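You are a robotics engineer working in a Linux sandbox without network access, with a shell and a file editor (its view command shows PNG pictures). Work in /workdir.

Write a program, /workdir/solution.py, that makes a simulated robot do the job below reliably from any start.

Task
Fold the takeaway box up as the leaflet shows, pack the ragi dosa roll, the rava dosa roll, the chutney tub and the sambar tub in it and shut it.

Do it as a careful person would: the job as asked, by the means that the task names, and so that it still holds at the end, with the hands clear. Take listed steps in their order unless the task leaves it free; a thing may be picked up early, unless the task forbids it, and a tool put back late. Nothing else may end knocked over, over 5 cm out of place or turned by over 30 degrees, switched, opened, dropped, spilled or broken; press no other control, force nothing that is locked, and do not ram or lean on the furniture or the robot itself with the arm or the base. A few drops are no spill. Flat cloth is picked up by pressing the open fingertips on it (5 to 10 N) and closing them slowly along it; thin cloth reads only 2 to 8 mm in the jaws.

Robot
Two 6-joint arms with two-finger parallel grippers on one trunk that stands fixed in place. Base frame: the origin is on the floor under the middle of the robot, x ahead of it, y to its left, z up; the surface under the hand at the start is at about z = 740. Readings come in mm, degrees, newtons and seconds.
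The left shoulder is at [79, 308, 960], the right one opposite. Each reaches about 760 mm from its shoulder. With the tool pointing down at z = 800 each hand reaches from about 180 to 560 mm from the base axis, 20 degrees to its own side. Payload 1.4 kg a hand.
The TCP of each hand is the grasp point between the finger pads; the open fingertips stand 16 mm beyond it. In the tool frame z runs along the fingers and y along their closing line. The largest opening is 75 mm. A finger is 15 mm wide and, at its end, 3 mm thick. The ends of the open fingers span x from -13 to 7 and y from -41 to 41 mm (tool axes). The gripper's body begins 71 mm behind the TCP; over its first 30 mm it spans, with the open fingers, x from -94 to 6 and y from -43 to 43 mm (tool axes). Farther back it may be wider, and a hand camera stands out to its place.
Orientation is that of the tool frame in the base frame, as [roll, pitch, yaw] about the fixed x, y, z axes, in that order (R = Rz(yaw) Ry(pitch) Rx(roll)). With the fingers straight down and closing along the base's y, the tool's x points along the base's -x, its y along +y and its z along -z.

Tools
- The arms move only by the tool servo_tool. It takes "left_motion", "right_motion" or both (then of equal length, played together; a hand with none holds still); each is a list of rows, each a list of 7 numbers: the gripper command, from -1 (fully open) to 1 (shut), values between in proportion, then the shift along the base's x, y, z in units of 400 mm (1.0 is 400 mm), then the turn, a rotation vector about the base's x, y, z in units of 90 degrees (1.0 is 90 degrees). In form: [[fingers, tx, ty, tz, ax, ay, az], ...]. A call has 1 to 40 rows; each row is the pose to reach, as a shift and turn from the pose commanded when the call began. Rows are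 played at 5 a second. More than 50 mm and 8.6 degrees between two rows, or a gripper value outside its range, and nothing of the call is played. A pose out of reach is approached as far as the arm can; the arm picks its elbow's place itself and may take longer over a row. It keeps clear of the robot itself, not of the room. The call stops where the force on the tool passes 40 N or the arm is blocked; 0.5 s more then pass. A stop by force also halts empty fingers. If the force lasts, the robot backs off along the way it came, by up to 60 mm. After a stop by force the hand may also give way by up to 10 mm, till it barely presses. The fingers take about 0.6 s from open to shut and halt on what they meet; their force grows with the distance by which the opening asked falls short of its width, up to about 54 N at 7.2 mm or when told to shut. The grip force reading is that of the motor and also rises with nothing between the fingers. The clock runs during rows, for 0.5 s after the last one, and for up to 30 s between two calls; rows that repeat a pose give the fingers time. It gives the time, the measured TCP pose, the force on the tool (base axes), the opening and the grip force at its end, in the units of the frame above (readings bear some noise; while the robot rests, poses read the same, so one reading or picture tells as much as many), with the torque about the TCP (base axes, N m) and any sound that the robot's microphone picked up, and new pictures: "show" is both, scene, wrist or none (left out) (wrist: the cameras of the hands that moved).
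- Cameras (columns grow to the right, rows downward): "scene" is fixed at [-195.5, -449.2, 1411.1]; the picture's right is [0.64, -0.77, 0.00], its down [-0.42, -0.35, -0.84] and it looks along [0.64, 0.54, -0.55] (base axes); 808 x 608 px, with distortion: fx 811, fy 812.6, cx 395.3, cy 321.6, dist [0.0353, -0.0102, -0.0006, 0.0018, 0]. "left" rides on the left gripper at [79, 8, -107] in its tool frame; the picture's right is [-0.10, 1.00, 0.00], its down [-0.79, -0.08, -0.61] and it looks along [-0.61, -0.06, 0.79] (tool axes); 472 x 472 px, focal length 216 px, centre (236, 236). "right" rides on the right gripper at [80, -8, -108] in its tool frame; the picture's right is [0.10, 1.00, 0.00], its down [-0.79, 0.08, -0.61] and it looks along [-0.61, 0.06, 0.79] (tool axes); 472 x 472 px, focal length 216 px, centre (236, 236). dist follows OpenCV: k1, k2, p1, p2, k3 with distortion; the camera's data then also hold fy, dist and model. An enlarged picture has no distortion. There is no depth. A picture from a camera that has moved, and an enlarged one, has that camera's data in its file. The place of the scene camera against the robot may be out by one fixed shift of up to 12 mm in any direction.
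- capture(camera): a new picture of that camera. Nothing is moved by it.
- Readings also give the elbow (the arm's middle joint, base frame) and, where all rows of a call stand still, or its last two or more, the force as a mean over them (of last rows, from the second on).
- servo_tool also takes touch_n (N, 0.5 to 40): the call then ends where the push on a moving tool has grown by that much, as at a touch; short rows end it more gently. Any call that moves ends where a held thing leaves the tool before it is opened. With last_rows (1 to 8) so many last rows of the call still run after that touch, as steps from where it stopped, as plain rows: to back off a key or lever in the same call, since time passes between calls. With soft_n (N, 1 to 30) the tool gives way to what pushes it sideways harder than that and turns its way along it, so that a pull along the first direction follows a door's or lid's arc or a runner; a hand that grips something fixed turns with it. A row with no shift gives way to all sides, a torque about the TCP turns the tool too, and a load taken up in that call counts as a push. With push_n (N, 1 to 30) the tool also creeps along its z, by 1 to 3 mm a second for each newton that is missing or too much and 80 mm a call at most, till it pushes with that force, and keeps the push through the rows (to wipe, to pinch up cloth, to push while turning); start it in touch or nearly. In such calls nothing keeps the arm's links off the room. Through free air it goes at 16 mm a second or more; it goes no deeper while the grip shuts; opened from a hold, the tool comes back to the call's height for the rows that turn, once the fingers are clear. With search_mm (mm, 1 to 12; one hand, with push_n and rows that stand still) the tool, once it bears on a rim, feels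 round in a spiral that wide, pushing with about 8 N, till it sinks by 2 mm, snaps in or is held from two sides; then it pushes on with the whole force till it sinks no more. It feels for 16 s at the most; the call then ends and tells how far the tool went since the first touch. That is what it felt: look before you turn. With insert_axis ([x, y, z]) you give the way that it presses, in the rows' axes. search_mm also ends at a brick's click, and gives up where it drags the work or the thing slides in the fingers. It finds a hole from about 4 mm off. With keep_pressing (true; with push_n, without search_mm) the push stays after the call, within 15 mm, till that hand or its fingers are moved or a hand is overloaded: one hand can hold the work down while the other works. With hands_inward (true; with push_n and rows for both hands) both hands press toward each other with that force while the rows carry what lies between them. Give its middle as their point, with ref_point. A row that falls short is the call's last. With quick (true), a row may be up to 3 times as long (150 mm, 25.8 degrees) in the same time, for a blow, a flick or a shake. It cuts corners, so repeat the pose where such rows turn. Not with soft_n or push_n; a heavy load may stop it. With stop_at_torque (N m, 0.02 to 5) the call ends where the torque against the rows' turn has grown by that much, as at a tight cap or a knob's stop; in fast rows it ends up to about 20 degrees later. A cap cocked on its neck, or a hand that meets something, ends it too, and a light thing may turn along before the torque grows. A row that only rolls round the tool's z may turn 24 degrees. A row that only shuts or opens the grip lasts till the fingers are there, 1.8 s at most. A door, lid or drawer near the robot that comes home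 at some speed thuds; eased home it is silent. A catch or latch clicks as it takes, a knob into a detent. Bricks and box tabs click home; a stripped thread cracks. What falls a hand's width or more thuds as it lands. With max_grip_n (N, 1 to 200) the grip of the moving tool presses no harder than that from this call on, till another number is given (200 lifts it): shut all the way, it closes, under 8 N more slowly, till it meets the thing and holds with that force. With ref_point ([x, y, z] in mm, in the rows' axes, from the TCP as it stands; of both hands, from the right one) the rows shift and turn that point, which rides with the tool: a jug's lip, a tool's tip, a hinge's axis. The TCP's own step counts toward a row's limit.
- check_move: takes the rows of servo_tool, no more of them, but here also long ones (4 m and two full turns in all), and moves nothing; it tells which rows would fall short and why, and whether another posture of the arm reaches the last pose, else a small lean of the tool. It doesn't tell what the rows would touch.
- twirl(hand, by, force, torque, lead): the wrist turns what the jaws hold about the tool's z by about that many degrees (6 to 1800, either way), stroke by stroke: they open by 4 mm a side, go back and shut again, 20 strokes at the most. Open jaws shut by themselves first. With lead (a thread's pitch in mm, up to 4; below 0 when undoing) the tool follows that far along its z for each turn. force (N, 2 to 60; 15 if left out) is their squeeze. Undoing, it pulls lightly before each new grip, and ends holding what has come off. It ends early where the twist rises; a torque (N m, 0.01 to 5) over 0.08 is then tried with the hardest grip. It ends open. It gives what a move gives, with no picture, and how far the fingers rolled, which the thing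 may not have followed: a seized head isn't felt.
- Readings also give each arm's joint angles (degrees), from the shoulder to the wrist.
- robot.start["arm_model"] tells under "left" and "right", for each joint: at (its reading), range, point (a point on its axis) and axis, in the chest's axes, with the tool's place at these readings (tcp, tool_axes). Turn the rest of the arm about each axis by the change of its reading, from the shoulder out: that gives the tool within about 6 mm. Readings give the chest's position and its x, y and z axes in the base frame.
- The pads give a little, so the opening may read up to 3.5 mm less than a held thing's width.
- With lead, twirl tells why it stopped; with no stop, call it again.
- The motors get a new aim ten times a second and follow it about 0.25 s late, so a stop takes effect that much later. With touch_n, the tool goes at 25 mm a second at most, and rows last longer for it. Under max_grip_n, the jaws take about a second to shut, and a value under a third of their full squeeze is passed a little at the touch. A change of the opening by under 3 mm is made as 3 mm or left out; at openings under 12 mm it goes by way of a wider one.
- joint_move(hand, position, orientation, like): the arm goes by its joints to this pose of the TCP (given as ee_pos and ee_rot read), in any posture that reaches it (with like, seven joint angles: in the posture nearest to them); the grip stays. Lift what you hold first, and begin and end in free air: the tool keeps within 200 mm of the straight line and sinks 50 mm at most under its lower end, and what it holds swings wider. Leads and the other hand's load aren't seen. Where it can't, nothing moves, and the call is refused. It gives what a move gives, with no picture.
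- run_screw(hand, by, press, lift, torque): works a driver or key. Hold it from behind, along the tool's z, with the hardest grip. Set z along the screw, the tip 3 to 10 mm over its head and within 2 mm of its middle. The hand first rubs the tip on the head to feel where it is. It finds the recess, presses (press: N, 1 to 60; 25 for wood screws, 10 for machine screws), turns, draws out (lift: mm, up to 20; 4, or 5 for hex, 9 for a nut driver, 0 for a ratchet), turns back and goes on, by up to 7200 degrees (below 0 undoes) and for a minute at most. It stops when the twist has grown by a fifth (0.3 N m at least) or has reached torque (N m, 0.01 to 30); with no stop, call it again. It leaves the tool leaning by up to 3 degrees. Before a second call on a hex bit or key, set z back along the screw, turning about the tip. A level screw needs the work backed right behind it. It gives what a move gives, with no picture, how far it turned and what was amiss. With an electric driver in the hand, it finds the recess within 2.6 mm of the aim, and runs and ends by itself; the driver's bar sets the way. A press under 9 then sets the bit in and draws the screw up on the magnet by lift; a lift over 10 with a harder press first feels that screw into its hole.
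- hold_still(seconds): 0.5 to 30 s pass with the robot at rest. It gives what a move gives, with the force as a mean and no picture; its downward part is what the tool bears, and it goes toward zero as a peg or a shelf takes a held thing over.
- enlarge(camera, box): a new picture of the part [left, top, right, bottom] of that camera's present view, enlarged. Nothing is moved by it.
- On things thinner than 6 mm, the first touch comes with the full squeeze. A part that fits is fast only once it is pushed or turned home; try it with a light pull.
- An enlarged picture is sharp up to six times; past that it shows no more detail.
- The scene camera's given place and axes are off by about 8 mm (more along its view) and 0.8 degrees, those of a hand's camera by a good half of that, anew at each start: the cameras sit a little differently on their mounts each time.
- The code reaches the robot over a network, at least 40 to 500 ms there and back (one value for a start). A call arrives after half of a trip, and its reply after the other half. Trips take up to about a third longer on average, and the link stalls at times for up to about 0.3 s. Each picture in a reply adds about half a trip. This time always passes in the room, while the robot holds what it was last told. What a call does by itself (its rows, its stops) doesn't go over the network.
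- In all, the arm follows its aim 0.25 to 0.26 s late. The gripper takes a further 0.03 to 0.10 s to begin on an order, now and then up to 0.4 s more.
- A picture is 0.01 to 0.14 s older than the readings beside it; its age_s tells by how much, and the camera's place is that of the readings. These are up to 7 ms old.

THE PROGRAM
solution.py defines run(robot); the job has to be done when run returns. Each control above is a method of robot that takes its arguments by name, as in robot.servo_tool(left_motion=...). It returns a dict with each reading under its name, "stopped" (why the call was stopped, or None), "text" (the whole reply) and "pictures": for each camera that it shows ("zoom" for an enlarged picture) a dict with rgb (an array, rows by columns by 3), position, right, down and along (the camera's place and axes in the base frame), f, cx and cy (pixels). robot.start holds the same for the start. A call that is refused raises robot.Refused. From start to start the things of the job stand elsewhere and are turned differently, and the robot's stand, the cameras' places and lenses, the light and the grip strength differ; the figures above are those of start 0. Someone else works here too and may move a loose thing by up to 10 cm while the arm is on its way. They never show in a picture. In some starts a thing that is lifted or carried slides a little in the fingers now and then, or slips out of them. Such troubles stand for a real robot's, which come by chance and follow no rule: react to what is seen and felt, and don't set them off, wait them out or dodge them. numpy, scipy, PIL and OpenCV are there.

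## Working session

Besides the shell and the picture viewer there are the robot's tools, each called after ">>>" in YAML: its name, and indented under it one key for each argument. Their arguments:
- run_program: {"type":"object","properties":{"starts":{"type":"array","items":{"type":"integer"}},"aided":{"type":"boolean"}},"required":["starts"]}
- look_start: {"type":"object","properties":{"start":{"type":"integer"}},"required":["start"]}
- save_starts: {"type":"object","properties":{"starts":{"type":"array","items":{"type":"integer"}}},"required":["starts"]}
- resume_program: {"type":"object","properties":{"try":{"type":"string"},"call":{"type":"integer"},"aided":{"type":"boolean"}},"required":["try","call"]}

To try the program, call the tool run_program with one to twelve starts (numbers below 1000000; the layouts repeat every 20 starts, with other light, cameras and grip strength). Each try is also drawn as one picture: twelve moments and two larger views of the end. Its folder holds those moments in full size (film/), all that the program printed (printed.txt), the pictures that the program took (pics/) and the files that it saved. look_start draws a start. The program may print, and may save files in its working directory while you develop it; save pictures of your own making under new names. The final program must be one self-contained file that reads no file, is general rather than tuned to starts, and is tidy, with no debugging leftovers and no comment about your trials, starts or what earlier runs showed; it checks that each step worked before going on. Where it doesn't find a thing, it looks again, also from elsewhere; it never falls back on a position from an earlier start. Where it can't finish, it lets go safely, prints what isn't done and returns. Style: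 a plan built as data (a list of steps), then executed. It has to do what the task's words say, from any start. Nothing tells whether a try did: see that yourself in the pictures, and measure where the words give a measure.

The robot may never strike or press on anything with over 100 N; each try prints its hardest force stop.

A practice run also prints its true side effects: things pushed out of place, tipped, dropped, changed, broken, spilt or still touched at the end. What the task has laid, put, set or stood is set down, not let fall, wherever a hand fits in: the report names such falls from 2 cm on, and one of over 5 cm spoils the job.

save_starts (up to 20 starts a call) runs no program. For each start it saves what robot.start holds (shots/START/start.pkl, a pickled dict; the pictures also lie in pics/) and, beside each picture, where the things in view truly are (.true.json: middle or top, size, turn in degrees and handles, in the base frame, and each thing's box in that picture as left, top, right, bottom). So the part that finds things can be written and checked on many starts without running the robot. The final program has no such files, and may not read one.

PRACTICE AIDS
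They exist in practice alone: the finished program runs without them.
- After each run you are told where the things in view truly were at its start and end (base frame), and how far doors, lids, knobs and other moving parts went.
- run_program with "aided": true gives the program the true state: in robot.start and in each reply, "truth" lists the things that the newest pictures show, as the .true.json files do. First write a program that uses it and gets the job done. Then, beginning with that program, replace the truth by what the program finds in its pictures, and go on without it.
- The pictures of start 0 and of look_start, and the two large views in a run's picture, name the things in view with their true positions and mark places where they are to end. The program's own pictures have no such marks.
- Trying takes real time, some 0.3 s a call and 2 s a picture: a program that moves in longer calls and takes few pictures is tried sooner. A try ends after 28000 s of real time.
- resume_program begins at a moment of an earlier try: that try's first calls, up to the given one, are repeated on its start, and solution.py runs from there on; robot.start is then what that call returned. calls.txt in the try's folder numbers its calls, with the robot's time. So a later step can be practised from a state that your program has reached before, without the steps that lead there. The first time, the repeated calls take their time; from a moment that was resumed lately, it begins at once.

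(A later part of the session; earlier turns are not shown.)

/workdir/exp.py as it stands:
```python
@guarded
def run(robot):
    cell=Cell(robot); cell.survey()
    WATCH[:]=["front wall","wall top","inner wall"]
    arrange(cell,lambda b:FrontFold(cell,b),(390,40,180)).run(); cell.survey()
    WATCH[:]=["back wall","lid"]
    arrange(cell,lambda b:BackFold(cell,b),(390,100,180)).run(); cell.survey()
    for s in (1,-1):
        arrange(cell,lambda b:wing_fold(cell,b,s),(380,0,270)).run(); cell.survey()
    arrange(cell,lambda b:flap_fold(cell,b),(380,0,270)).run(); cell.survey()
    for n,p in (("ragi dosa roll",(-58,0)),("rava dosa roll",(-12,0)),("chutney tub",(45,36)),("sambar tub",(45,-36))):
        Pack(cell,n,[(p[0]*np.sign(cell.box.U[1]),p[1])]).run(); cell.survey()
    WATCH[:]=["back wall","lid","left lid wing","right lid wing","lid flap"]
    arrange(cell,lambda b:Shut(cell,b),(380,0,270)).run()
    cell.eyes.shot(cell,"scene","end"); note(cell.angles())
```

```bash
cd /workdir && wc -l s/*.py exp.py
```

```text
  179 s/a_kin.py
   90 s/b_box.py
  128 s/c_arms.py
   62 s/d_truth.py
   32 s/e2_truth.py
  222 s/e_cell.py
  492 s/f_ops.py
   15 exp.py
 1220 total
```

```bash
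cd /workdir && cat s/a_kin.py s/b_box.py s/c_arms.py
```

```text
"""Fold a takeaway box, pack two dosa rolls and two tubs in it, and shut it.

Lengths are in mm, angles in degrees (joint angles in radians), forces in N.
A hand's pose is the point between its fingertips and the tool's axes.
"""
import itertools
import re

import cv2
import numpy as np
from scipy.spatial import cKDTree
from scipy.spatial.transform import Rotation

# ---------------------------------------------------------------- geometry

UP = np.array([0.0, 0.0, 1.0])


def cos(degrees):
    return np.cos(np.radians(degrees))


def sin(degrees):
    return np.sin(np.radians(degrees))


def wrap(degrees):
    return (degrees + 180) % 360 - 180


def dot(a, b):
    return np.sum(a * b, axis=-1)


def norm(v):
    return np.linalg.norm(v, axis=-1)


def unit(v):
    return np.asarray(v, float) / norm(v)[..., None]


def times(k, v):
    return np.asarray(k)[..., None] * v


def mix(a, b, degrees):
    """The direction that lies so many degrees from a toward b."""
    return times(cos(degrees), a) + times(sin(degrees), b)


def heading(degrees):
    return mix(np.array([1.0, 0, 0]), np.array([0, 1.0, 0]), degrees)


def turn(axis, degrees):
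    return Rotation.from_rotvec(times(np.radians(degrees), unit(axis))).as_matrix()


def aim(z, x):
    """Tool axes with the fingers along z and the camera toward x."""
    z, x = np.broadcast_arrays(unit(z), x)
    x = unit(x - times(dot(x, z), z))
    return np.stack([x, np.cross(z, x), z], axis=-1)


# -------------------------------------------------------------------- arms

HANDS = ("left", "right")
OTHER = {"left": "right", "right": "left"}
SHOULDER = {"left": np.array([60.0, 300, 960]), "right": np.array([60.0, -300, 960])}
OFFSET, UPPER_ARM, FOREARM, WRIST, CRANK = 20.0, 264.0, 252.2, 73.9, np.radians(13.8)
HAND = np.array([44.0, 0, 182.4])
TIP = np.array([0, 0, 16.0])
OPEN = 75.0
LIMITS = np.radians([[-110, 110], [-88, 118], [-90, 170], [-88, 88], [-88, 88], [-118, 118]])
STIFFNESS = np.array([280.0, 300, 280, 17, 15, 10])
FLEX = np.array([0.25, 0.25, 0.25, 0.1, 0.1, 0.1])  # share of a joint's lag by which its link bends unseen
CHEST = np.array([30.0, 0, 864]), np.array([140.0, 420, 28])

# Balls that cover a hand: x, y, distance behind the tips, radius, and the
# radius that the robot's own collision check keeps free.
FINGER_BALLS = np.array([(0, 2, 6, 6, 8), (-3, 3, 18, 9, 10), (-9, 3, 33, 12, 15), (-22, 6, 60, 17, 24),
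                         (-8, 8, 72, 15, 15), (-55, 12, 80, 19, 20)], float)
BODY_BALLS = np.array([(-20, 20, 104, 25, 28), (-20, -20, 104, 25, 28), (-68, 20, 104, 26, 28),
                       (-68, -20, 104, 26, 28), (-44, 0, 145, 34, 34), (-44, 0, 185, 40, 42),
                       (80, 0, 123, 25, 26), (45, 0, 143, 12, 12), (15, 0, 160, 12, 12)], float)
HAND_BALLS = np.vstack([FINGER_BALLS, FINGER_BALLS * [1, -1, 1, 1, 1], BODY_BALLS])
JAW_SIDE = np.r_[np.ones(len(FINGER_BALLS)), -np.ones(len(FINGER_BALLS)), np.zeros(len(BODY_BALLS))]
ARM_RADII = [40, 54, 40, 40, 40, 50]
BEHIND = np.r_[HAND_BALLS[:, 2], [200] * len(ARM_RADII)]
RADII, GUARD_RADII = np.r_[HAND_BALLS[:, 3], ARM_RADII], np.r_[HAND_BALLS[:, 4], ARM_RADII]


def inverse(hand, tip, R):
    """Joint angles for these poses, and how much reach is left."""
    d = tip - R @ HAND - SHOULDER[hand]
    azimuth = np.arctan2(d[..., 1], d[..., 0])
    out = heading(np.degrees(azimuth))
    side = np.cross(UP, out)
    z, x = R[..., 2], R[..., 0]
    link = unit(z - times(dot(z, side), side))
    d = d - WRIST * link - OFFSET * out
    span = norm(d)
    rise = np.arctan2(d[..., 2], dot(d, out)) + np.arccos(
        np.clip((UPPER_ARM ** 2 + span ** 2 - FOREARM ** 2) / (2 * UPPER_ARM * span), -1, 1))
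    fore = np.arctan2(d[..., 2] - UPPER_ARM * np.sin(rise), dot(d, out) - UPPER_ARM * np.cos(rise))
    pitch = (fore - np.arctan2(link[..., 2], dot(link, out)) - CRANK + np.pi) % (2 * np.pi) - np.pi
    x0 = np.cross(side, link)
    q = [azimuth, np.pi / 2 - rise, rise - fore + CRANK, pitch, np.arcsin(np.clip(dot(z, side), -1, 1)),
         np.arctan2(dot(np.cross(x0, x), z), dot(x0, x))]
    return np.stack(q, axis=-1), UPPER_ARM + FOREARM - span


def forward(hand, q):
    """Tip, tool axes, and a point on each joint's axis with that axis."""
    q = np.moveaxis(np.degrees(q), -1, 0)
    out = heading(q[0])
    side = np.cross(UP, out)
    fore = 90 - q[1] - q[2] + np.degrees(CRANK)
    link = mix(out, UP, 90 - q[1] - q[2] - q[3])
    shoulder = SHOULDER[hand] + OFFSET * out
    elbow = shoulder + UPPER_ARM * mix(out, UP, 90 - q[1])
    pitch = elbow + FOREARM * mix(out, UP, fore)
    wrist = pitch + WRIST * link
    z, x0 = mix(link, side, q[4]), np.cross(side, link)
    R = aim(z, mix(x0, np.cross(z, x0), q[5]))
    points = np.stack(np.broadcast_arrays(SHOULDER[hand], shoulder, elbow, pitch, wrist, wrist), axis=-2)
    axes = np.stack(np.broadcast_arrays(UP, side, side, side, -x0, z), axis=-2)
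    return wrist + R @ HAND, R, points, axes


def levers(hand, q, at):
    """Joint torques (N m) for each newton along x, y and z at a point."""
    _, _, points, axes = forward(hand, q)
    return np.cross(axes, np.asarray(at)[..., None, :] - points) / 1000


def pushing(hand, tip, R, force, at=None):
    """The pose to command so that the soft arm, held at this pose, pushes with this force."""
    q, _ = inverse(hand, tip, R)
    torque = dot(levers(hand, q, tip if at is None else at), np.asarray(force, float)[..., None, :])
    return forward(hand, q + torque / STIFFNESS * (1 + FLEX))[:2]


def overhang(R):
    """How far the lowest corner of the shut fingers lies below their tip."""
    return np.maximum(13 * R[..., 2, 0], -7 * R[..., 2, 0]) + 3 * np.abs(R[..., 2, 1])


def body(hand, tip, R, width):
    """Centres of the balls that cover the arm, and its margin to joint ends, reach and chest."""
    q, reach = inverse(hand, tip, R)
    _, _, points, axes = forward(hand, q)
    local = HAND_BALLS[:, :3] * [1, 1, -1] + times(times(np.asarray(width) / 2, JAW_SIDE), np.array([0, 1, 0]))
    on_hand = np.asarray(tip)[..., None, :] + local @ np.swapaxes(R, -1, -2)
    elbow, pitch = points[..., 2, :], points[..., 3, :]
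    on_arm = [points[..., 4, :] + 66 * axes[..., 4, :]] + [pitch + (elbow - pitch) * k / 4 for k in range(5)]
    balls = np.concatenate([on_hand, np.stack(on_arm, axis=-2)], axis=-2)
    joints = 2 * np.degrees(np.minimum(q - LIMITS[:, 0], LIMITS[:, 1] - q)).min(axis=-1)
    chest = (norm(np.maximum(np.abs(balls - CHEST[0]) - CHEST[1], 0)) - GUARD_RADII).min(axis=-1) - 15
    return balls, np.minimum(np.minimum(joints, reach), chest)


def arm_gap(balls, others):
    """Room between one arm in each of its poses and the other in the worst of its poses."""
    flat, others = balls.reshape(-1, 3), others.reshape(-1, 3)
    squares = dot(flat, flat)[:, None] + dot(others, others) - 2 * flat @ others.T
    gaps = np.sqrt(np.maximum(squares, 0)) - np.resize(GUARD_RADII, len(others))
    return (gaps.min(axis=1).reshape(balls.shape[:-1]) - GUARD_RADII).min(axis=-1) - 12


def clearance(balls, tree, skip_fingertips=False):
    """Room between an arm and a cloud of points."""
    room = tree.query(balls, distance_upper_bound=150)[0].clip(max=150) - RADII
    if skip_fingertips:
        room = room[..., BEHIND > 25]
    return room.min(axis=-1)


# ----------------------------------------------------------------- the box

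# In the box's frame u runs across and v toward the lid, from the middle of the base.
CARD = 3.0
SIDE_U, END_V, EAR_V, WALL = 91.6, 96.5, 93.2, 53.1
LID_V, FLAP_V, WING_U = 149.6, 332.8, 87.0


def panel_table():
    """name: (parent, point on the crease, direction away from the crease, outline), all as it lies flat."""
    def strip(u0, v0, u1, v1):
        return [(-u0, v0), (u0, v0), (u1, v1), (-u1, v1)]

    table = {
        "base": (None, (0, 0), (0, 1), strip(SIDE_U, -END_V, SIDE_U, END_V)),
        "front wall": ("base", (0, -END_V), (0, -1), strip(93.5, -END_V, 93.5, -149.7)),
        "wall top": ("front wall", (0, -149.7), (0, -1), strip(89.5, -149.7, 89.5, -156.3)),
        "inner wall": ("wall top", (0, -156.3), (0, -1), strip(89.5, -156.3, 86.5, -207.5)),
        "back wall": ("base", (0, END_V), (0, 1), strip(92, END_V, 92, LID_V)),
        "lid": ("back wall", (0, LID_V), (0, 1), strip(WING_U, LID_V, WING_U, FLAP_V)),
        "lid flap": ("lid", (0, FLAP_V), (0, 1), strip(82, FLAP_V, 70, 377)),
    }
    for s, side in SIDES.items():
        table[f"{side} side"] = ("base", (s * SIDE_U, 0), (s, 0),
                                 [(s * SIDE_U, -94), (s * 144.8, -94), (s * 144.8, 94), (s * SIDE_U, 94)])
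        wing = [(WING_U, 155), (110, 167), (125, 184), (133, 204), (133, 307), (WING_U, 325)]
        table[f"{side} lid wing"] = ("lid", (s * WING_U, 0), (s, 0), [(s * u, v) for u, v in wing])
        for t, end in ENDS.items():
            ear = [(95, EAR_V), (143, EAR_V), (143, 133), (133, 153), (95, 153)]
            table[f"{side} {end} ear"] = (f"{side} side", (0, t * EAR_V), (0, t), [(s * u, t * v) for u, v in ear])
    return table


SIDES, ENDS = {1: "right", -1: "left"}, {-1: "front", 1: "back"}
PANELS = panel_table()


def spread(outline, step=10):
    """Points all over a convex outline."""
    outline = np.array(outline, np.float32)
    rim = [np.linspace(a, b, int(norm(b - a) / step) + 1, endpoint=False)
           for a, b in zip(outline, np.roll(outline, -1, axis=0))]
    grid = itertools.product(*(np.arange(lo + step, hi, step) for lo, hi in zip(outline.min(0), outline.max(0))))
    inside = [p for p in grid if cv2.pointPolygonTest(outline, (float(p[0]), float(p[1])), False) > 0]
    return np.vstack(rim + [np.reshape(inside, (-1, 2))])


PANEL_POINTS = {name: spread(panel[3]) for name, panel in PANELS.items()}


class Box:
    """Where the box stands and how far each panel is folded."""

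    def __init__(self, x, y, yaw, level, angles=None):
        self.origin, self.yaw = np.array([x, y, level], float), yaw
        self.U, self.V = heading(yaw), heading(yaw + 90)
        self.angles = {**dict.fromkeys(PANELS, 0.0), **(angles or {})}

    def moved(self, x, y, yaw):
        return Box(x, y, yaw, self.origin[2], self.angles)

    def folded(self, angles):
        return Box(*self.origin[:2], self.yaw, self.origin[2], {**self.angles, **angles})

    def at(self, u, v, z=0.0):
        return self.origin + times(u, self.U) + times(v, self.V) + times(z, UP)

    def frame(self, name):
        """Shift and axes that take a panel's flat (u, v, 0) into the room."""
        parent, crease, away, _ = PANELS[name]
        if parent is None:
            return self.origin + UP * CARD / 2, np.column_stack([self.U, self.V, UP])
        shift, axes = self.frame(parent)
        crease = np.array([*crease, 0.0])
        bent = axes @ turn((away[1], -away[0], 0), self.angles[name])
        return shift + (axes - bent) @ crease, bent

    def on(self, name, flat):
        shift, axes = self.frame(name)
        return shift + np.asarray(flat, float) @ axes[:, :2].T

    def points(self, without=()):
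        return np.vstack([self.on(name, PANEL_POINTS[name]) for name in PANELS if name not in without])

    def change_to(self, other):
        """Shift and turn that take points on this box to the same points on the other."""
        spin = turn(UP, other.yaw - self.yaw)
        return other.origin - spin @ self.origin, spin


# ------------------------------------------------------------------ motion

ROW_MM, ROW_DEGREES, ROWS_A_CALL = 44.0, 7.5, 22
PARKED = {hand: (np.array([290.0, 400 * s, 900]), aim(-UP, heading(180))) for hand, s in zip(HANDS, (1, -1))}


class Trouble(Exception):
    """A step did not go as planned."""


def angle_between(R0, R1):
    return np.degrees(np.arccos(np.clip((np.sum(R0 * R1, axis=(-1, -2)) - 1) / 2, -1, 1)))


class Arms:
    """Moves the hands and tells where they are and what they feel."""

    def __init__(self, robot):
        self.robot, self.reading = robot, robot.start
        self.sent = {hand: self.read(hand) for hand in HANDS}
        self.jaws = {hand: self.width(hand) for hand in HANDS}
        self.sounds = []

    def read(self, hand):
        R = Rotation.from_euler("xyz", self.reading[hand + "_ee_rot"], degrees=True).as_matrix()
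        return self.reading[hand + "_ee_pos"] + R @ TIP, R

    def width(self, hand):
        return float(np.clip(self.reading[hand + "_width"], 0, OPEN))

    def lag(self, hand):
        q = inverse(hand, *self.read(hand))[0]
        return q, inverse(hand, *self.sent[hand])[0] - q

    def pose(self, hand):
        q, lag = self.lag(hand)
        return forward(hand, q - FLEX * lag)[:2]

    def force(self, hand, at):
        """The force with which a hand pushes at a point, from how far its joints lag."""
        q, lag = self.lag(hand)
        weight = np.array([1, 1, 1, 5, 5, 5])
        return np.linalg.lstsq(levers(hand, q, at) * weight[:, None], lag * STIFFNESS * weight, rcond=None)[0]

    def balls(self, hand):
        return body(hand, *self.sent[hand], self.jaws[hand])[0]

    def move(self, paths, step=ROW_MM, rest=0, carrying=False, **options):
        """Play each hand's list of (tip, axes, opening) together; what is left out stays as it is."""
        rows = {hand: [] for hand in paths}
        last = {hand: (*self.sent[hand], self.jaws[hand]) for hand in paths}
        for i in range(max(map(len, paths.values()))):
            goals = {hand: tuple(old if new is None else new for old, new in
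                                 itertools.zip_longest(last[hand], path[min(i, len(path) - 1)]))
                     for hand, path in paths.items()}
            count = int(max(max(norm(goals[hand][0] - last[hand][0]) / step,
                                angle_between(goals[hand][1], last[hand][1]) / ROW_DEGREES) for hand in paths)) + 1
            for hand, (tip, R, width) in goals.items():
                tip0, R0, _ = last[hand]
                swing = Rotation.from_matrix(R @ R0.T).as_rotvec()
                rows[hand] += [(tip0 + (tip - tip0) * k, Rotation.from_rotvec(swing * k).as_matrix() @ R0, width)
                               for k in np.arange(1, count + 1) / count]
            last = goals
        rows = {hand: way + way[-1:] * rest for hand, way in rows.items()}
        for first in range(0, len(next(iter(rows.values()))), ROWS_A_CALL):
            self.play({hand: way[first:first + ROWS_A_CALL] for hand, way in rows.items()}, step, carrying, options)

    def play(self, rows, step, carrying, options):
        motions = {}
        for hand, way in rows.items():
            tip0, R0 = self.sent[hand]
            motions[hand + "_motion"] = [
                [1 - 2 * width / OPEN, *((tip - tip0 - (R - R0) @ TIP) / 400),
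                 *(Rotation.from_matrix(R @ R0.T).as_rotvec() / (np.pi / 2))] for tip, R, width in way]
        try:
            self.reading = self.robot.servo_tool(**motions, **options)
        except self.robot.Refused as refusal:
            raise Trouble(f"a move was refused: {refusal}")
        self.sounds += [self.reading["heard"]] if self.reading.get("heard") else []
        stopped = self.reading["stopped"]
        short = [hand for hand in rows if hand + " hand out of reach" in self.reading["text"]]
        for hand, way in rows.items():
            self.sent[hand] = self.read(hand) if stopped or hand in short else way[-1][:2]
            self.jaws[hand] = way[-1][2]
        if stopped and "left the tool" in stopped and not carrying:
            row = int(re.search(r"row (\d+)", stopped).group(1))
            self.move({hand: way[min(row, len(way)) - 1:] for hand, way in rows.items()}, step, 0, carrying, **options)
        elif stopped or short:
            raise Trouble(stopped or f"the {short[0]} hand fell short")

    def go(self, hand, *path, **options):
        self.move({hand: path}, **options)

    def travel(self, hand, tip, R, width, tree, level, load=0.0):
        """Go through free air, round whatever is in the way; a load hangs so far below the tips."""
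        wide = max(width, self.width(hand))
        other = self.balls(OTHER[hand])

        def room(q):
            tips, axes = forward(hand, q)[:2]
            balls, margin = body(hand, tips, axes, wide)
            below = np.minimum((balls[..., 2] - RADII).min(axis=-1), tips[..., 2] - load) - level
            free = np.minimum(clearance(balls, tree), below)
            if load:
                free = np.minimum(free, tree.query(tips)[0] - load)
            return np.stack([margin * 4, arm_gap(balls, other) * 2, free], axis=-1)

        def line(stops, count):
            return np.concatenate([np.linspace(a, b, count) for a, b in zip(stops, stops[1:])])

        start, goal = inverse(hand, *self.sent[hand])[0], inverse(hand, tip, R)[0]
        needed = np.minimum(room(np.array([start, goal])).min(axis=0) - 2, 15)
        random = np.random.default_rng(0)
        routes = [[start, goal]]
        for spread_ in (0.1, 0.2, 0.35, 0.6):
            for shares in [(0.5,), (0.25,), (0.75,), (0.2, 0.8)] * 15:
                detour = random.normal(0, spread_, 6) + spread_ * np.array([0, -0.7, -0.4, 0, 0, 0])
                routes.append([start, *(start + (goal - start) * k + detour for k in shares), goal])
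        route = next((r for r in routes if (room(line(r, 25)) >= needed).all()), None)
        if route is None:
            raise Trouble(f"the {hand} hand has no free way")
        tips, axes = forward(hand, line(route, 150))[:2]
        rows = np.cumsum(np.maximum(norm(np.diff(tips, axis=0)) / ROW_MM,
                                    angle_between(axes[1:], axes[:-1]) / ROW_DEGREES)) * 1.15
        picks = np.searchsorted(rows, np.arange(1, rows[-1]))
        self.go(hand, *((tips[i], axes[i], width) for i in picks), (tip, R, width), carrying=bool(load))
```

```bash
cd /workdir && cat s/d_truth.py s/e_cell.py s/e2_truth.py exp.py
```

```text
# development stand-in for the eyes
import pickle
from PIL import Image
np.set_printoptions(precision=1, suppress=True, linewidth=200)
TABLE = 740.0
CAMERA = np.array([79.5, 0, -107.5])
TRUTH, FRESH, LINE, SHOTS = {}, set(), [], []


def absorb(reply):
    if "truth" in reply:
        FRESH.clear()
    for t in reply.get("truth", []):
        n = t["name"].replace("takeaway box ", ""); TRUTH[n] = t; FRESH.add(n)


def short(names=None):
    ab = lambda n: "".join(w[0] for w in n.split())
    return " ".join(f"{ab(n)}={t['now']:.0f}" for n, t in sorted(TRUTH.items()) if n in FRESH and "now" in t and abs(t["now"]) > 1.6 and (names is None or n in names))


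def note(*words):
    if LINE:
        print("   ", "".join(LINE)); LINE.clear()
    f = lambda w: f"{w:.0f}" if isinstance(w, float) else {k[:9]: round(v) for k, v in w.items()} if isinstance(w, dict) else w
    print(*map(f, words))


WATCH = []
def trace(lane, finger):
    absorb(lane.cell.arms.reading)
    if WATCH:
        LINE.append(" |%.0f,%.0f F%.0f,%.0f:" % (*lane.where(finger), *lane.felt(finger)) + "/".join(f"{TRUTH[n]['now']:.0f}" if n in FRESH else "?" for n in WATCH))


class Thing:
    def __init__(self, centre, size, yaw):
        self.centre, self.size, self.yaw = np.array(centre, float), np.array(size, float), yaw
        self.bottom = self.centre[2] - self.size[2] / 2

    def points(self):
        g = np.array(list(itertools.product(*(np.linspace(-s / 2, s / 2, int(s / 12) + 2) for s in self.size))))
        return self.centre + g @ turn(UP, self.yaw).T


class Eyes:
    def __init__(self, robot):
        self.robot = robot

    def shot(self, cell, camera, tag):
        reply = self.robot.capture(camera=camera); absorb(reply)
        SHOTS.append(dict(tag=tag, camera=camera, picture=reply["pictures"][camera], truth=reply.get("truth"), known=dict(TRUTH),
                          reading={k: v for k, v in cell.arms.reading.items() if k not in ("pictures", "text", "truth")},
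                          sent=dict(cell.arms.sent), box=cell.box and (cell.box.origin, cell.box.yaw, cell.box.angles)))
        pickle.dump(SHOTS[-1], open(f"shot{len(SHOTS):03d}.pkl", "wb"))
        b = TRUTH["takeaway box"]
        angles = {n: t["now"] for n, t in TRUTH.items() if n in FRESH and "now" in t}
        cell.box = Box(*b["centre"][:2], b["yaw"], TABLE, {**(cell.box.angles if cell.box else {}), **angles})
        for n, t in TRUTH.items():
            if "size" in t and "takeaway" not in t["name"]:
                cell.things[n] = Thing(t["centre"], t["size"], t["yaw"])

# ------------------------------------------------------------ the workplace

GOOD = 14.0  # margin with which a planned move counts as safe


def fan(leans, azimuths=range(0, 360, 30), cameras=range(0, 360, 30)):
    """Tool axes that point down, or lean from that, in every direction."""
    ways = [(0, 0)] * (0 in leans) + [(lean, a) for lean in leans if lean for a in azimuths]
    lean, azimuth, camera = np.array([(*way, c) for way in ways for c in cameras], float).T
    return aim(mix(-UP, heading(azimuth), lean), heading(camera)), lean


class Cell:
    """The robot, and what it knows of the table before it."""

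    def __init__(self, robot):
        self.arms, self.eyes = Arms(robot), Eyes(robot)
        self.box, self.level = None, TABLE
        self.things, self.packed = {}, {}
        self.fixtures, self.table_edge = np.array([[2000.0, 0, 0]]), 0.0

    def clutter(self, *without):
        """Points on all that is not the box."""
        return np.vstack([self.fixtures] + [thing.points() for name, thing in self.things.items() if name not in without])

    def tree(self, box=None, without=()):
        box_points = [] if box is None else [box.points(without)]
        return cKDTree(np.vstack([self.clutter()] + box_points))

    def travel(self, hand, tip, R, width):
        self.arms.travel(hand, tip, R, width, self.tree(self.box), self.level)

    def park(self, *hands):
        for hand in hands or HANDS:
            if norm(self.arms.sent[hand][0] - PARKED[hand][0]) > 5:
                self.travel(hand, *PARKED[hand], self.arms.jaws[hand])

    def view(self, hand, target, distance=290.0):
        """Bring a hand's camera to where it sees a point well; False if there is no such place."""
        R, lean = fan((10, 20, 30, 40, 50), range(0, 360, 20), range(90, 271, 30))
        sight = mix(R[..., 2], -R[..., 0], 12)
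        tips = target - distance * sight - R @ (CAMERA - TIP)
        balls, margin = body(hand, tips, R, OPEN)
        room = np.minimum(arm_gap(balls, self.arms.balls(OTHER[hand])), clearance(balls, self.tree(self.box)) - 10)
        margin = np.minimum(np.minimum(margin, room), tips[:, 2] - self.level - 60)
        wanted = mix(-UP, unit((target - SHOULDER[hand]) * [0.4, 1, 0]), 28)
        best = np.argmax(np.minimum(margin, 20) - 30 * norm(sight - wanted) - 6 * np.abs(R[:, 1, 0]))
        if margin[best] > 5:
            self.travel(hand, tips[best], R[best], OPEN)
        return margin[best] > 5

    def free(self, box, poses):
        """Room round the box at each of these (x, y, yaw), and whether the table bears it there."""
        local = (box.points()[::5] - box.origin) @ np.column_stack([box.U, box.V, UP])
        x, y, yaw = np.asarray(poses, float).T
        points = (np.stack([x, y, np.full_like(x, self.level)], axis=-1)[:, None] + times(local[:, 2], UP)
                  + local[:, :1] * heading(yaw)[:, None] + local[:, 1:2] * heading(yaw + 90)[:, None])
        room = self.tree().query(points, distance_upper_bound=100)[0].min(axis=1)
        chest = norm(np.maximum(np.abs(points - CHEST[0]) - CHEST[1], 0)).min(axis=1)
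        borne = x - SIDE_U * np.abs(cos(yaw)) - END_V * np.abs(sin(yaw)) - self.table_edge + 30
        return np.minimum(np.minimum(room, chest), borne)


def judge(hand, tips, R, widths, forces, tree):
    """Balls that a hand sweeps in a piece of work, as it is and as it is commanded, and its least margin."""
    balls, margin = body(hand, tips, R, widths)
    aimed, aimed_margin = body(hand, *pushing(hand, tips, R, forces), widths)
    least = min(margin.min(), aimed_margin.min() + 8, clearance(balls, tree).min() * 2)
    return np.concatenate([balls, aimed]), least


class Hold:
    """One hand's shut fingers pressing the box to the table while the other works."""
    AXES, LEANS = fan((0, 15, 28, 40))

    def __init__(self, cell, box, hand, spots, work, weight, later=(), push=0 * UP):
        self.cell, self.hand, self.weight = cell, hand, weight
        tips = np.repeat(box.at(*np.transpose(spots), CARD), len(self.AXES), axis=0)
        R = np.tile(self.AXES, (len(spots), 1, 1))
        tips[:, 2] += overhang(R)
        cost = np.tile(self.LEANS, len(spots)) * 0.3 + np.repeat(np.arange(len(spots)), len(self.AXES))
        balls, margin = body(hand, tips, R, 0)
        self.margin = -100.0
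        keep = margin > 0
        if not keep.any():
            return
        tips, R, cost, balls, margin = tips[keep], R[keep], cost[keep], balls[keep], margin[keep]
        aimed_tips, aimed_R = pushing(hand, tips, R, -weight * UP - push)
        aimed, aimed_margin = body(hand, aimed_tips, aimed_R, 0)
        tree = cKDTree(np.vstack([cell.clutter()] + [state.points(without=("base",)) for state in (box, *later)]))
        for lift in (45, 90):
            margin = np.minimum(margin, body(hand, tips + UP * lift, R, 0)[1] + 10)
        margin = np.minimum.reduce([margin + 10, aimed_margin + 15] + [
            2 * clearance(balls + UP * lift, tree, skip_fingertips=True) for lift in (0, 30, 60, 90)])
        keep = np.argsort(-margin)[:max(1, np.sum(margin > 4))]
        margin = np.minimum.reduce([margin[keep], arm_gap(balls[keep], work) + 10, arm_gap(aimed[keep], work) + 10])
        best = np.argmax(np.minimum(margin, 26) - cost[keep] - 0.12 * norm(aimed_tips - tips)[keep])
        self.margin, self.tip, self.R = margin[best], tips[keep[best]], R[keep[best]]

    def against(self, push):
        """The row that holds the box against the other hand's push."""
        force = -self.weight * UP - 0.6 * push * [1, 1, 0]
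        tip = np.clip(self.cell.arms.pose(self.hand)[0], self.tip - 15, self.tip + 15)
        return pushing(self.hand, tip, self.R, force)

    def down(self):
        cell, hand = self.cell, self.hand
        cell.travel(hand, self.tip + UP * 90, self.R, 0)
        cell.confirm(hand)
        cell.arms.go(hand, (self.tip + UP * 40,), (self.tip + UP * 8,), step=20)
        cell.arms.go(hand, pushing(hand, self.tip - UP * 2, self.R, -5 * UP), step=5, rest=1)
        cell.arms.go(hand, self.against(0 * UP), step=8)

    def off(self):
        tip = self.cell.arms.pose(self.hand)[0]
        self.cell.arms.go(self.hand, (tip, self.R), (tip + UP * 10,), (tip + UP * 90,), step=16)


class Lane:
    """The upright plane across a crease, in which a hand pushes a panel over: x runs inward, z up."""

    def __init__(self, cell, hand, crease, inward, camera):
        self.cell, self.hand, self.crease, self.inward = cell, hand, crease, inward
        self.camera, self.hold = camera, None

    def point(self, x, z):
        return self.crease + times(x, self.inward) + times(z, UP)

    def pose(self, x, z, lean, width, finger=-1):
        """The hand's pose with its outer (-1) or inner (1) finger at a point."""
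        R = aim(mix(-UP, self.inward, lean), self.camera * np.cross(self.inward, UP))
        return self.point(x, z) - times(finger * width / 2, mix(self.inward, UP, lean)), R

    def judge(self, rows, tree):
        """Rate rows of (x, z, lean, opening, push inward, push up)."""
        x, z, lean, width, push, lift = np.array(rows, float).T
        return judge(self.hand, *self.pose(x, z, lean, width), width, times(push, self.inward) + times(lift, UP), tree)

    def finger(self, finger=-1):
        tip, R = self.cell.arms.pose(self.hand)
        return tip + finger * R[:, 1] * np.sign(R[:, 1] @ self.inward) * self.cell.arms.width(self.hand) / 2

    def where(self, finger=-1):
        offset = self.finger(finger) - self.crease
        return np.array([offset @ self.inward, offset[2]])

    def felt(self, finger=-1):
        force = self.cell.arms.force(self.hand, self.finger(finger))
        return np.array([force @ self.inward, force[2]])

    def stroke(self, rows, finger=-1, step=9, rest=0):
        """Go through rows of (x, z, lean, opening, push inward, push up) in one go."""
        forces = [self.inward * row[4] + UP * row[5] for row in rows]
        paths = {self.hand: [(*pushing(self.hand, *self.pose(*row[:4], finger), force, self.point(*row[:2])), row[3])
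                             for row, force in zip(rows, forces)]}
        if self.hold:
            paths[self.hold.hand] = [self.hold.against(force) for force in forces]
        self.cell.arms.move(paths, step, rest)
        trace(self, finger)

    def put(self, x, z, lean, width, force=(0, 0), **options):
        self.stroke([(x, z, lean, width, *force)], **options)

    def track(self, x, z, lean, width, least, most, finger=-1, rest=0):
        """Go to a point, making up for the force met so far, within bounds."""
        self.put(x, z, lean, width, np.clip(self.felt(finger), least, most), finger=finger, rest=rest)

    def feel_table(self, x, lean, width):
        """Lower the outer finger to the table, and count heights from there."""
        self.put(x, 18, lean, width, step=20)
        for z in (4, 0, -4, -8, -12):
            self.put(x, z, lean, width, rest=1)
            if self.where()[1] > z + 2.5:
                break
        self.crease = self.crease + UP * self.where()[1]


class WallGrip:
    """A hand gripping a standing wall, to shift or tilt the box by it."""

    def __init__(self, cell, box, hands, walls, motion, work=None):
        """motion: the turns and shifts, as (R, t), that the box is to go through."""
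        self.cell, self.margin, best = cell, -100.0, -1e9
        turns, shifts = map(np.array, zip(*motion))
        for wall, along in walls:
            _, crease, away, _ = PANELS[wall]
            flat = np.add(crease, np.multiply(away, 28)) + along * np.abs(away[::-1])
            tip = box.on(wall, flat) if wall != "front wall" else box.at(along, -EAR_V, 27)
            line = box.U * away[1] - box.V * away[0]
            tree = cell.tree(box, without=(wall, "wall top", "inner wall") if wall == "front wall" else (wall,))
            for hand, camera, lean in itertools.product(hands, (1, -1), (0, 15, -15, 30, -30)):
                R = aim(mix(-UP, line, lean), camera * line)
                before, margin = body(hand, tip - np.outer((0, 30, 65), R[:, 2]), R * np.ones((3, 1, 1)), 44)
                balls, on_way = body(hand, turns @ tip + shifts, turns @ R, 10)
                after = body(hand, turns[-1] @ (tip - 60 * R[:, 2]) + shifts[-1], turns[-1] @ R, 30)[1]
                margin = min(margin.min(), on_way.min(), after)
                if margin < 0:
                    continue
                others = body(OTHER[hand], *PARKED[OTHER[hand]], OPEN)[0] if work is None else work
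                margin = min(margin + 5, arm_gap(balls, others).min() + 10, 2 * clearance(before, tree).min() + 10)
                score = min(margin, 30) - 0.25 * abs(lean) - 0.02 * abs(along)
                if score > best:
                    best, self.margin, self.hand, self.tip, self.R, self.box = score, margin, hand, tip, R, box
                    self.thickness = 9 if wall == "front wall" else CARD

    def take(self):
        cell, hand = self.cell, self.hand
        cell.travel(hand, self.tip - 65 * self.R[:, 2], self.R, 44)
        cell.confirm(hand)
        shift, spin = self.box.change_to(cell.box)
        self.tip, self.R = spin @ self.tip + shift, spin @ self.R
        cell.arms.go(hand, (self.tip - 50 * self.R[:, 2], self.R), (self.tip,), step=25)
        cell.arms.go(hand, (None, None, 0), rest=3)
        if not 0.8 < cell.arms.width(hand) < self.thickness + 4:
            raise Trouble("the wall is not in the jaws")

    def let_go(self):
        tip, R = self.cell.arms.sent[self.hand]
        self.cell.arms.go(self.hand, (tip, R, 32), rest=2)
        self.cell.arms.go(self.hand, (tip - 65 * R[:, 2],), step=25)

def _survey(cell):
    for hand in HANDS:
        if cell.box is None:
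            absorb(cell.arms.reading); cell.eyes.shot(cell, "scene", "start")
        high = cell.box.angles["lid"] > 20
        if cell.view(hand, cell.box.at(0, 60 if high else 10, 110 if high else 20), 330 if high else 290):
            cell.eyes.shot(cell, hand, "survey")
        cell.park(hand)
    b = cell.box
    note(f"t={cell.arms.reading['t']:.0f}", b.origin[:2], float(b.yaw), " ".join(f"{''.join(w[0] for w in n.split())}={a:.0f}" for n, a in b.angles.items() if abs(a) > 1.6))
Cell.survey = _survey
Cell.confirm = lambda cell, hand: cell.eyes.shot(cell, hand, "confirm")
def _angles(cell):
    absorb(cell.arms.reading); return short()
Cell.angles = _angles
LOG = []
_play = Arms.play
def _logged(self, rows, *a):
    try:
        return _play(self, rows, *a)
    finally:
        LOG.append((rows, {k: v for k, v in self.reading.items() if k not in ("pictures", "text")}))
Arms.play = _logged
def guarded(main):
    def run(robot):
        try:
            main(robot)
        except Trouble as e:
            note("TROUBLE", str(e)[:150])
        finally:
            note("end"); pickle.dump(LOG, open("log.pkl", "wb"))
    return run
@guarded
def run(robot):
    cell=Cell(robot); cell.survey()
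    WATCH[:]=["front wall","wall top","inner wall"]
    arrange(cell,lambda b:FrontFold(cell,b),(390,40,180)).run(); cell.survey()
    WATCH[:]=["back wall","lid"]
    arrange(cell,lambda b:BackFold(cell,b),(390,100,180)).run(); cell.survey()
    for s in (1,-1):
        arrange(cell,lambda b:wing_fold(cell,b,s),(380,0,270)).run(); cell.survey()
    arrange(cell,lambda b:flap_fold(cell,b),(380,0,270)).run(); cell.survey()
    for n,p in (("ragi dosa roll",(-58,0)),("rava dosa roll",(-12,0)),("chutney tub",(45,36)),("sambar tub",(45,-36))):
        Pack(cell,n,[(p[0]*np.sign(cell.box.U[1]),p[1])]).run(); cell.survey()
    WATCH[:]=["back wall","lid","left lid wing","right lid wing","lid flap"]
    arrange(cell,lambda b:Shut(cell,b),(380,0,270)).run()
    cell.eyes.shot(cell,"scene","end"); note(cell.angles())
```

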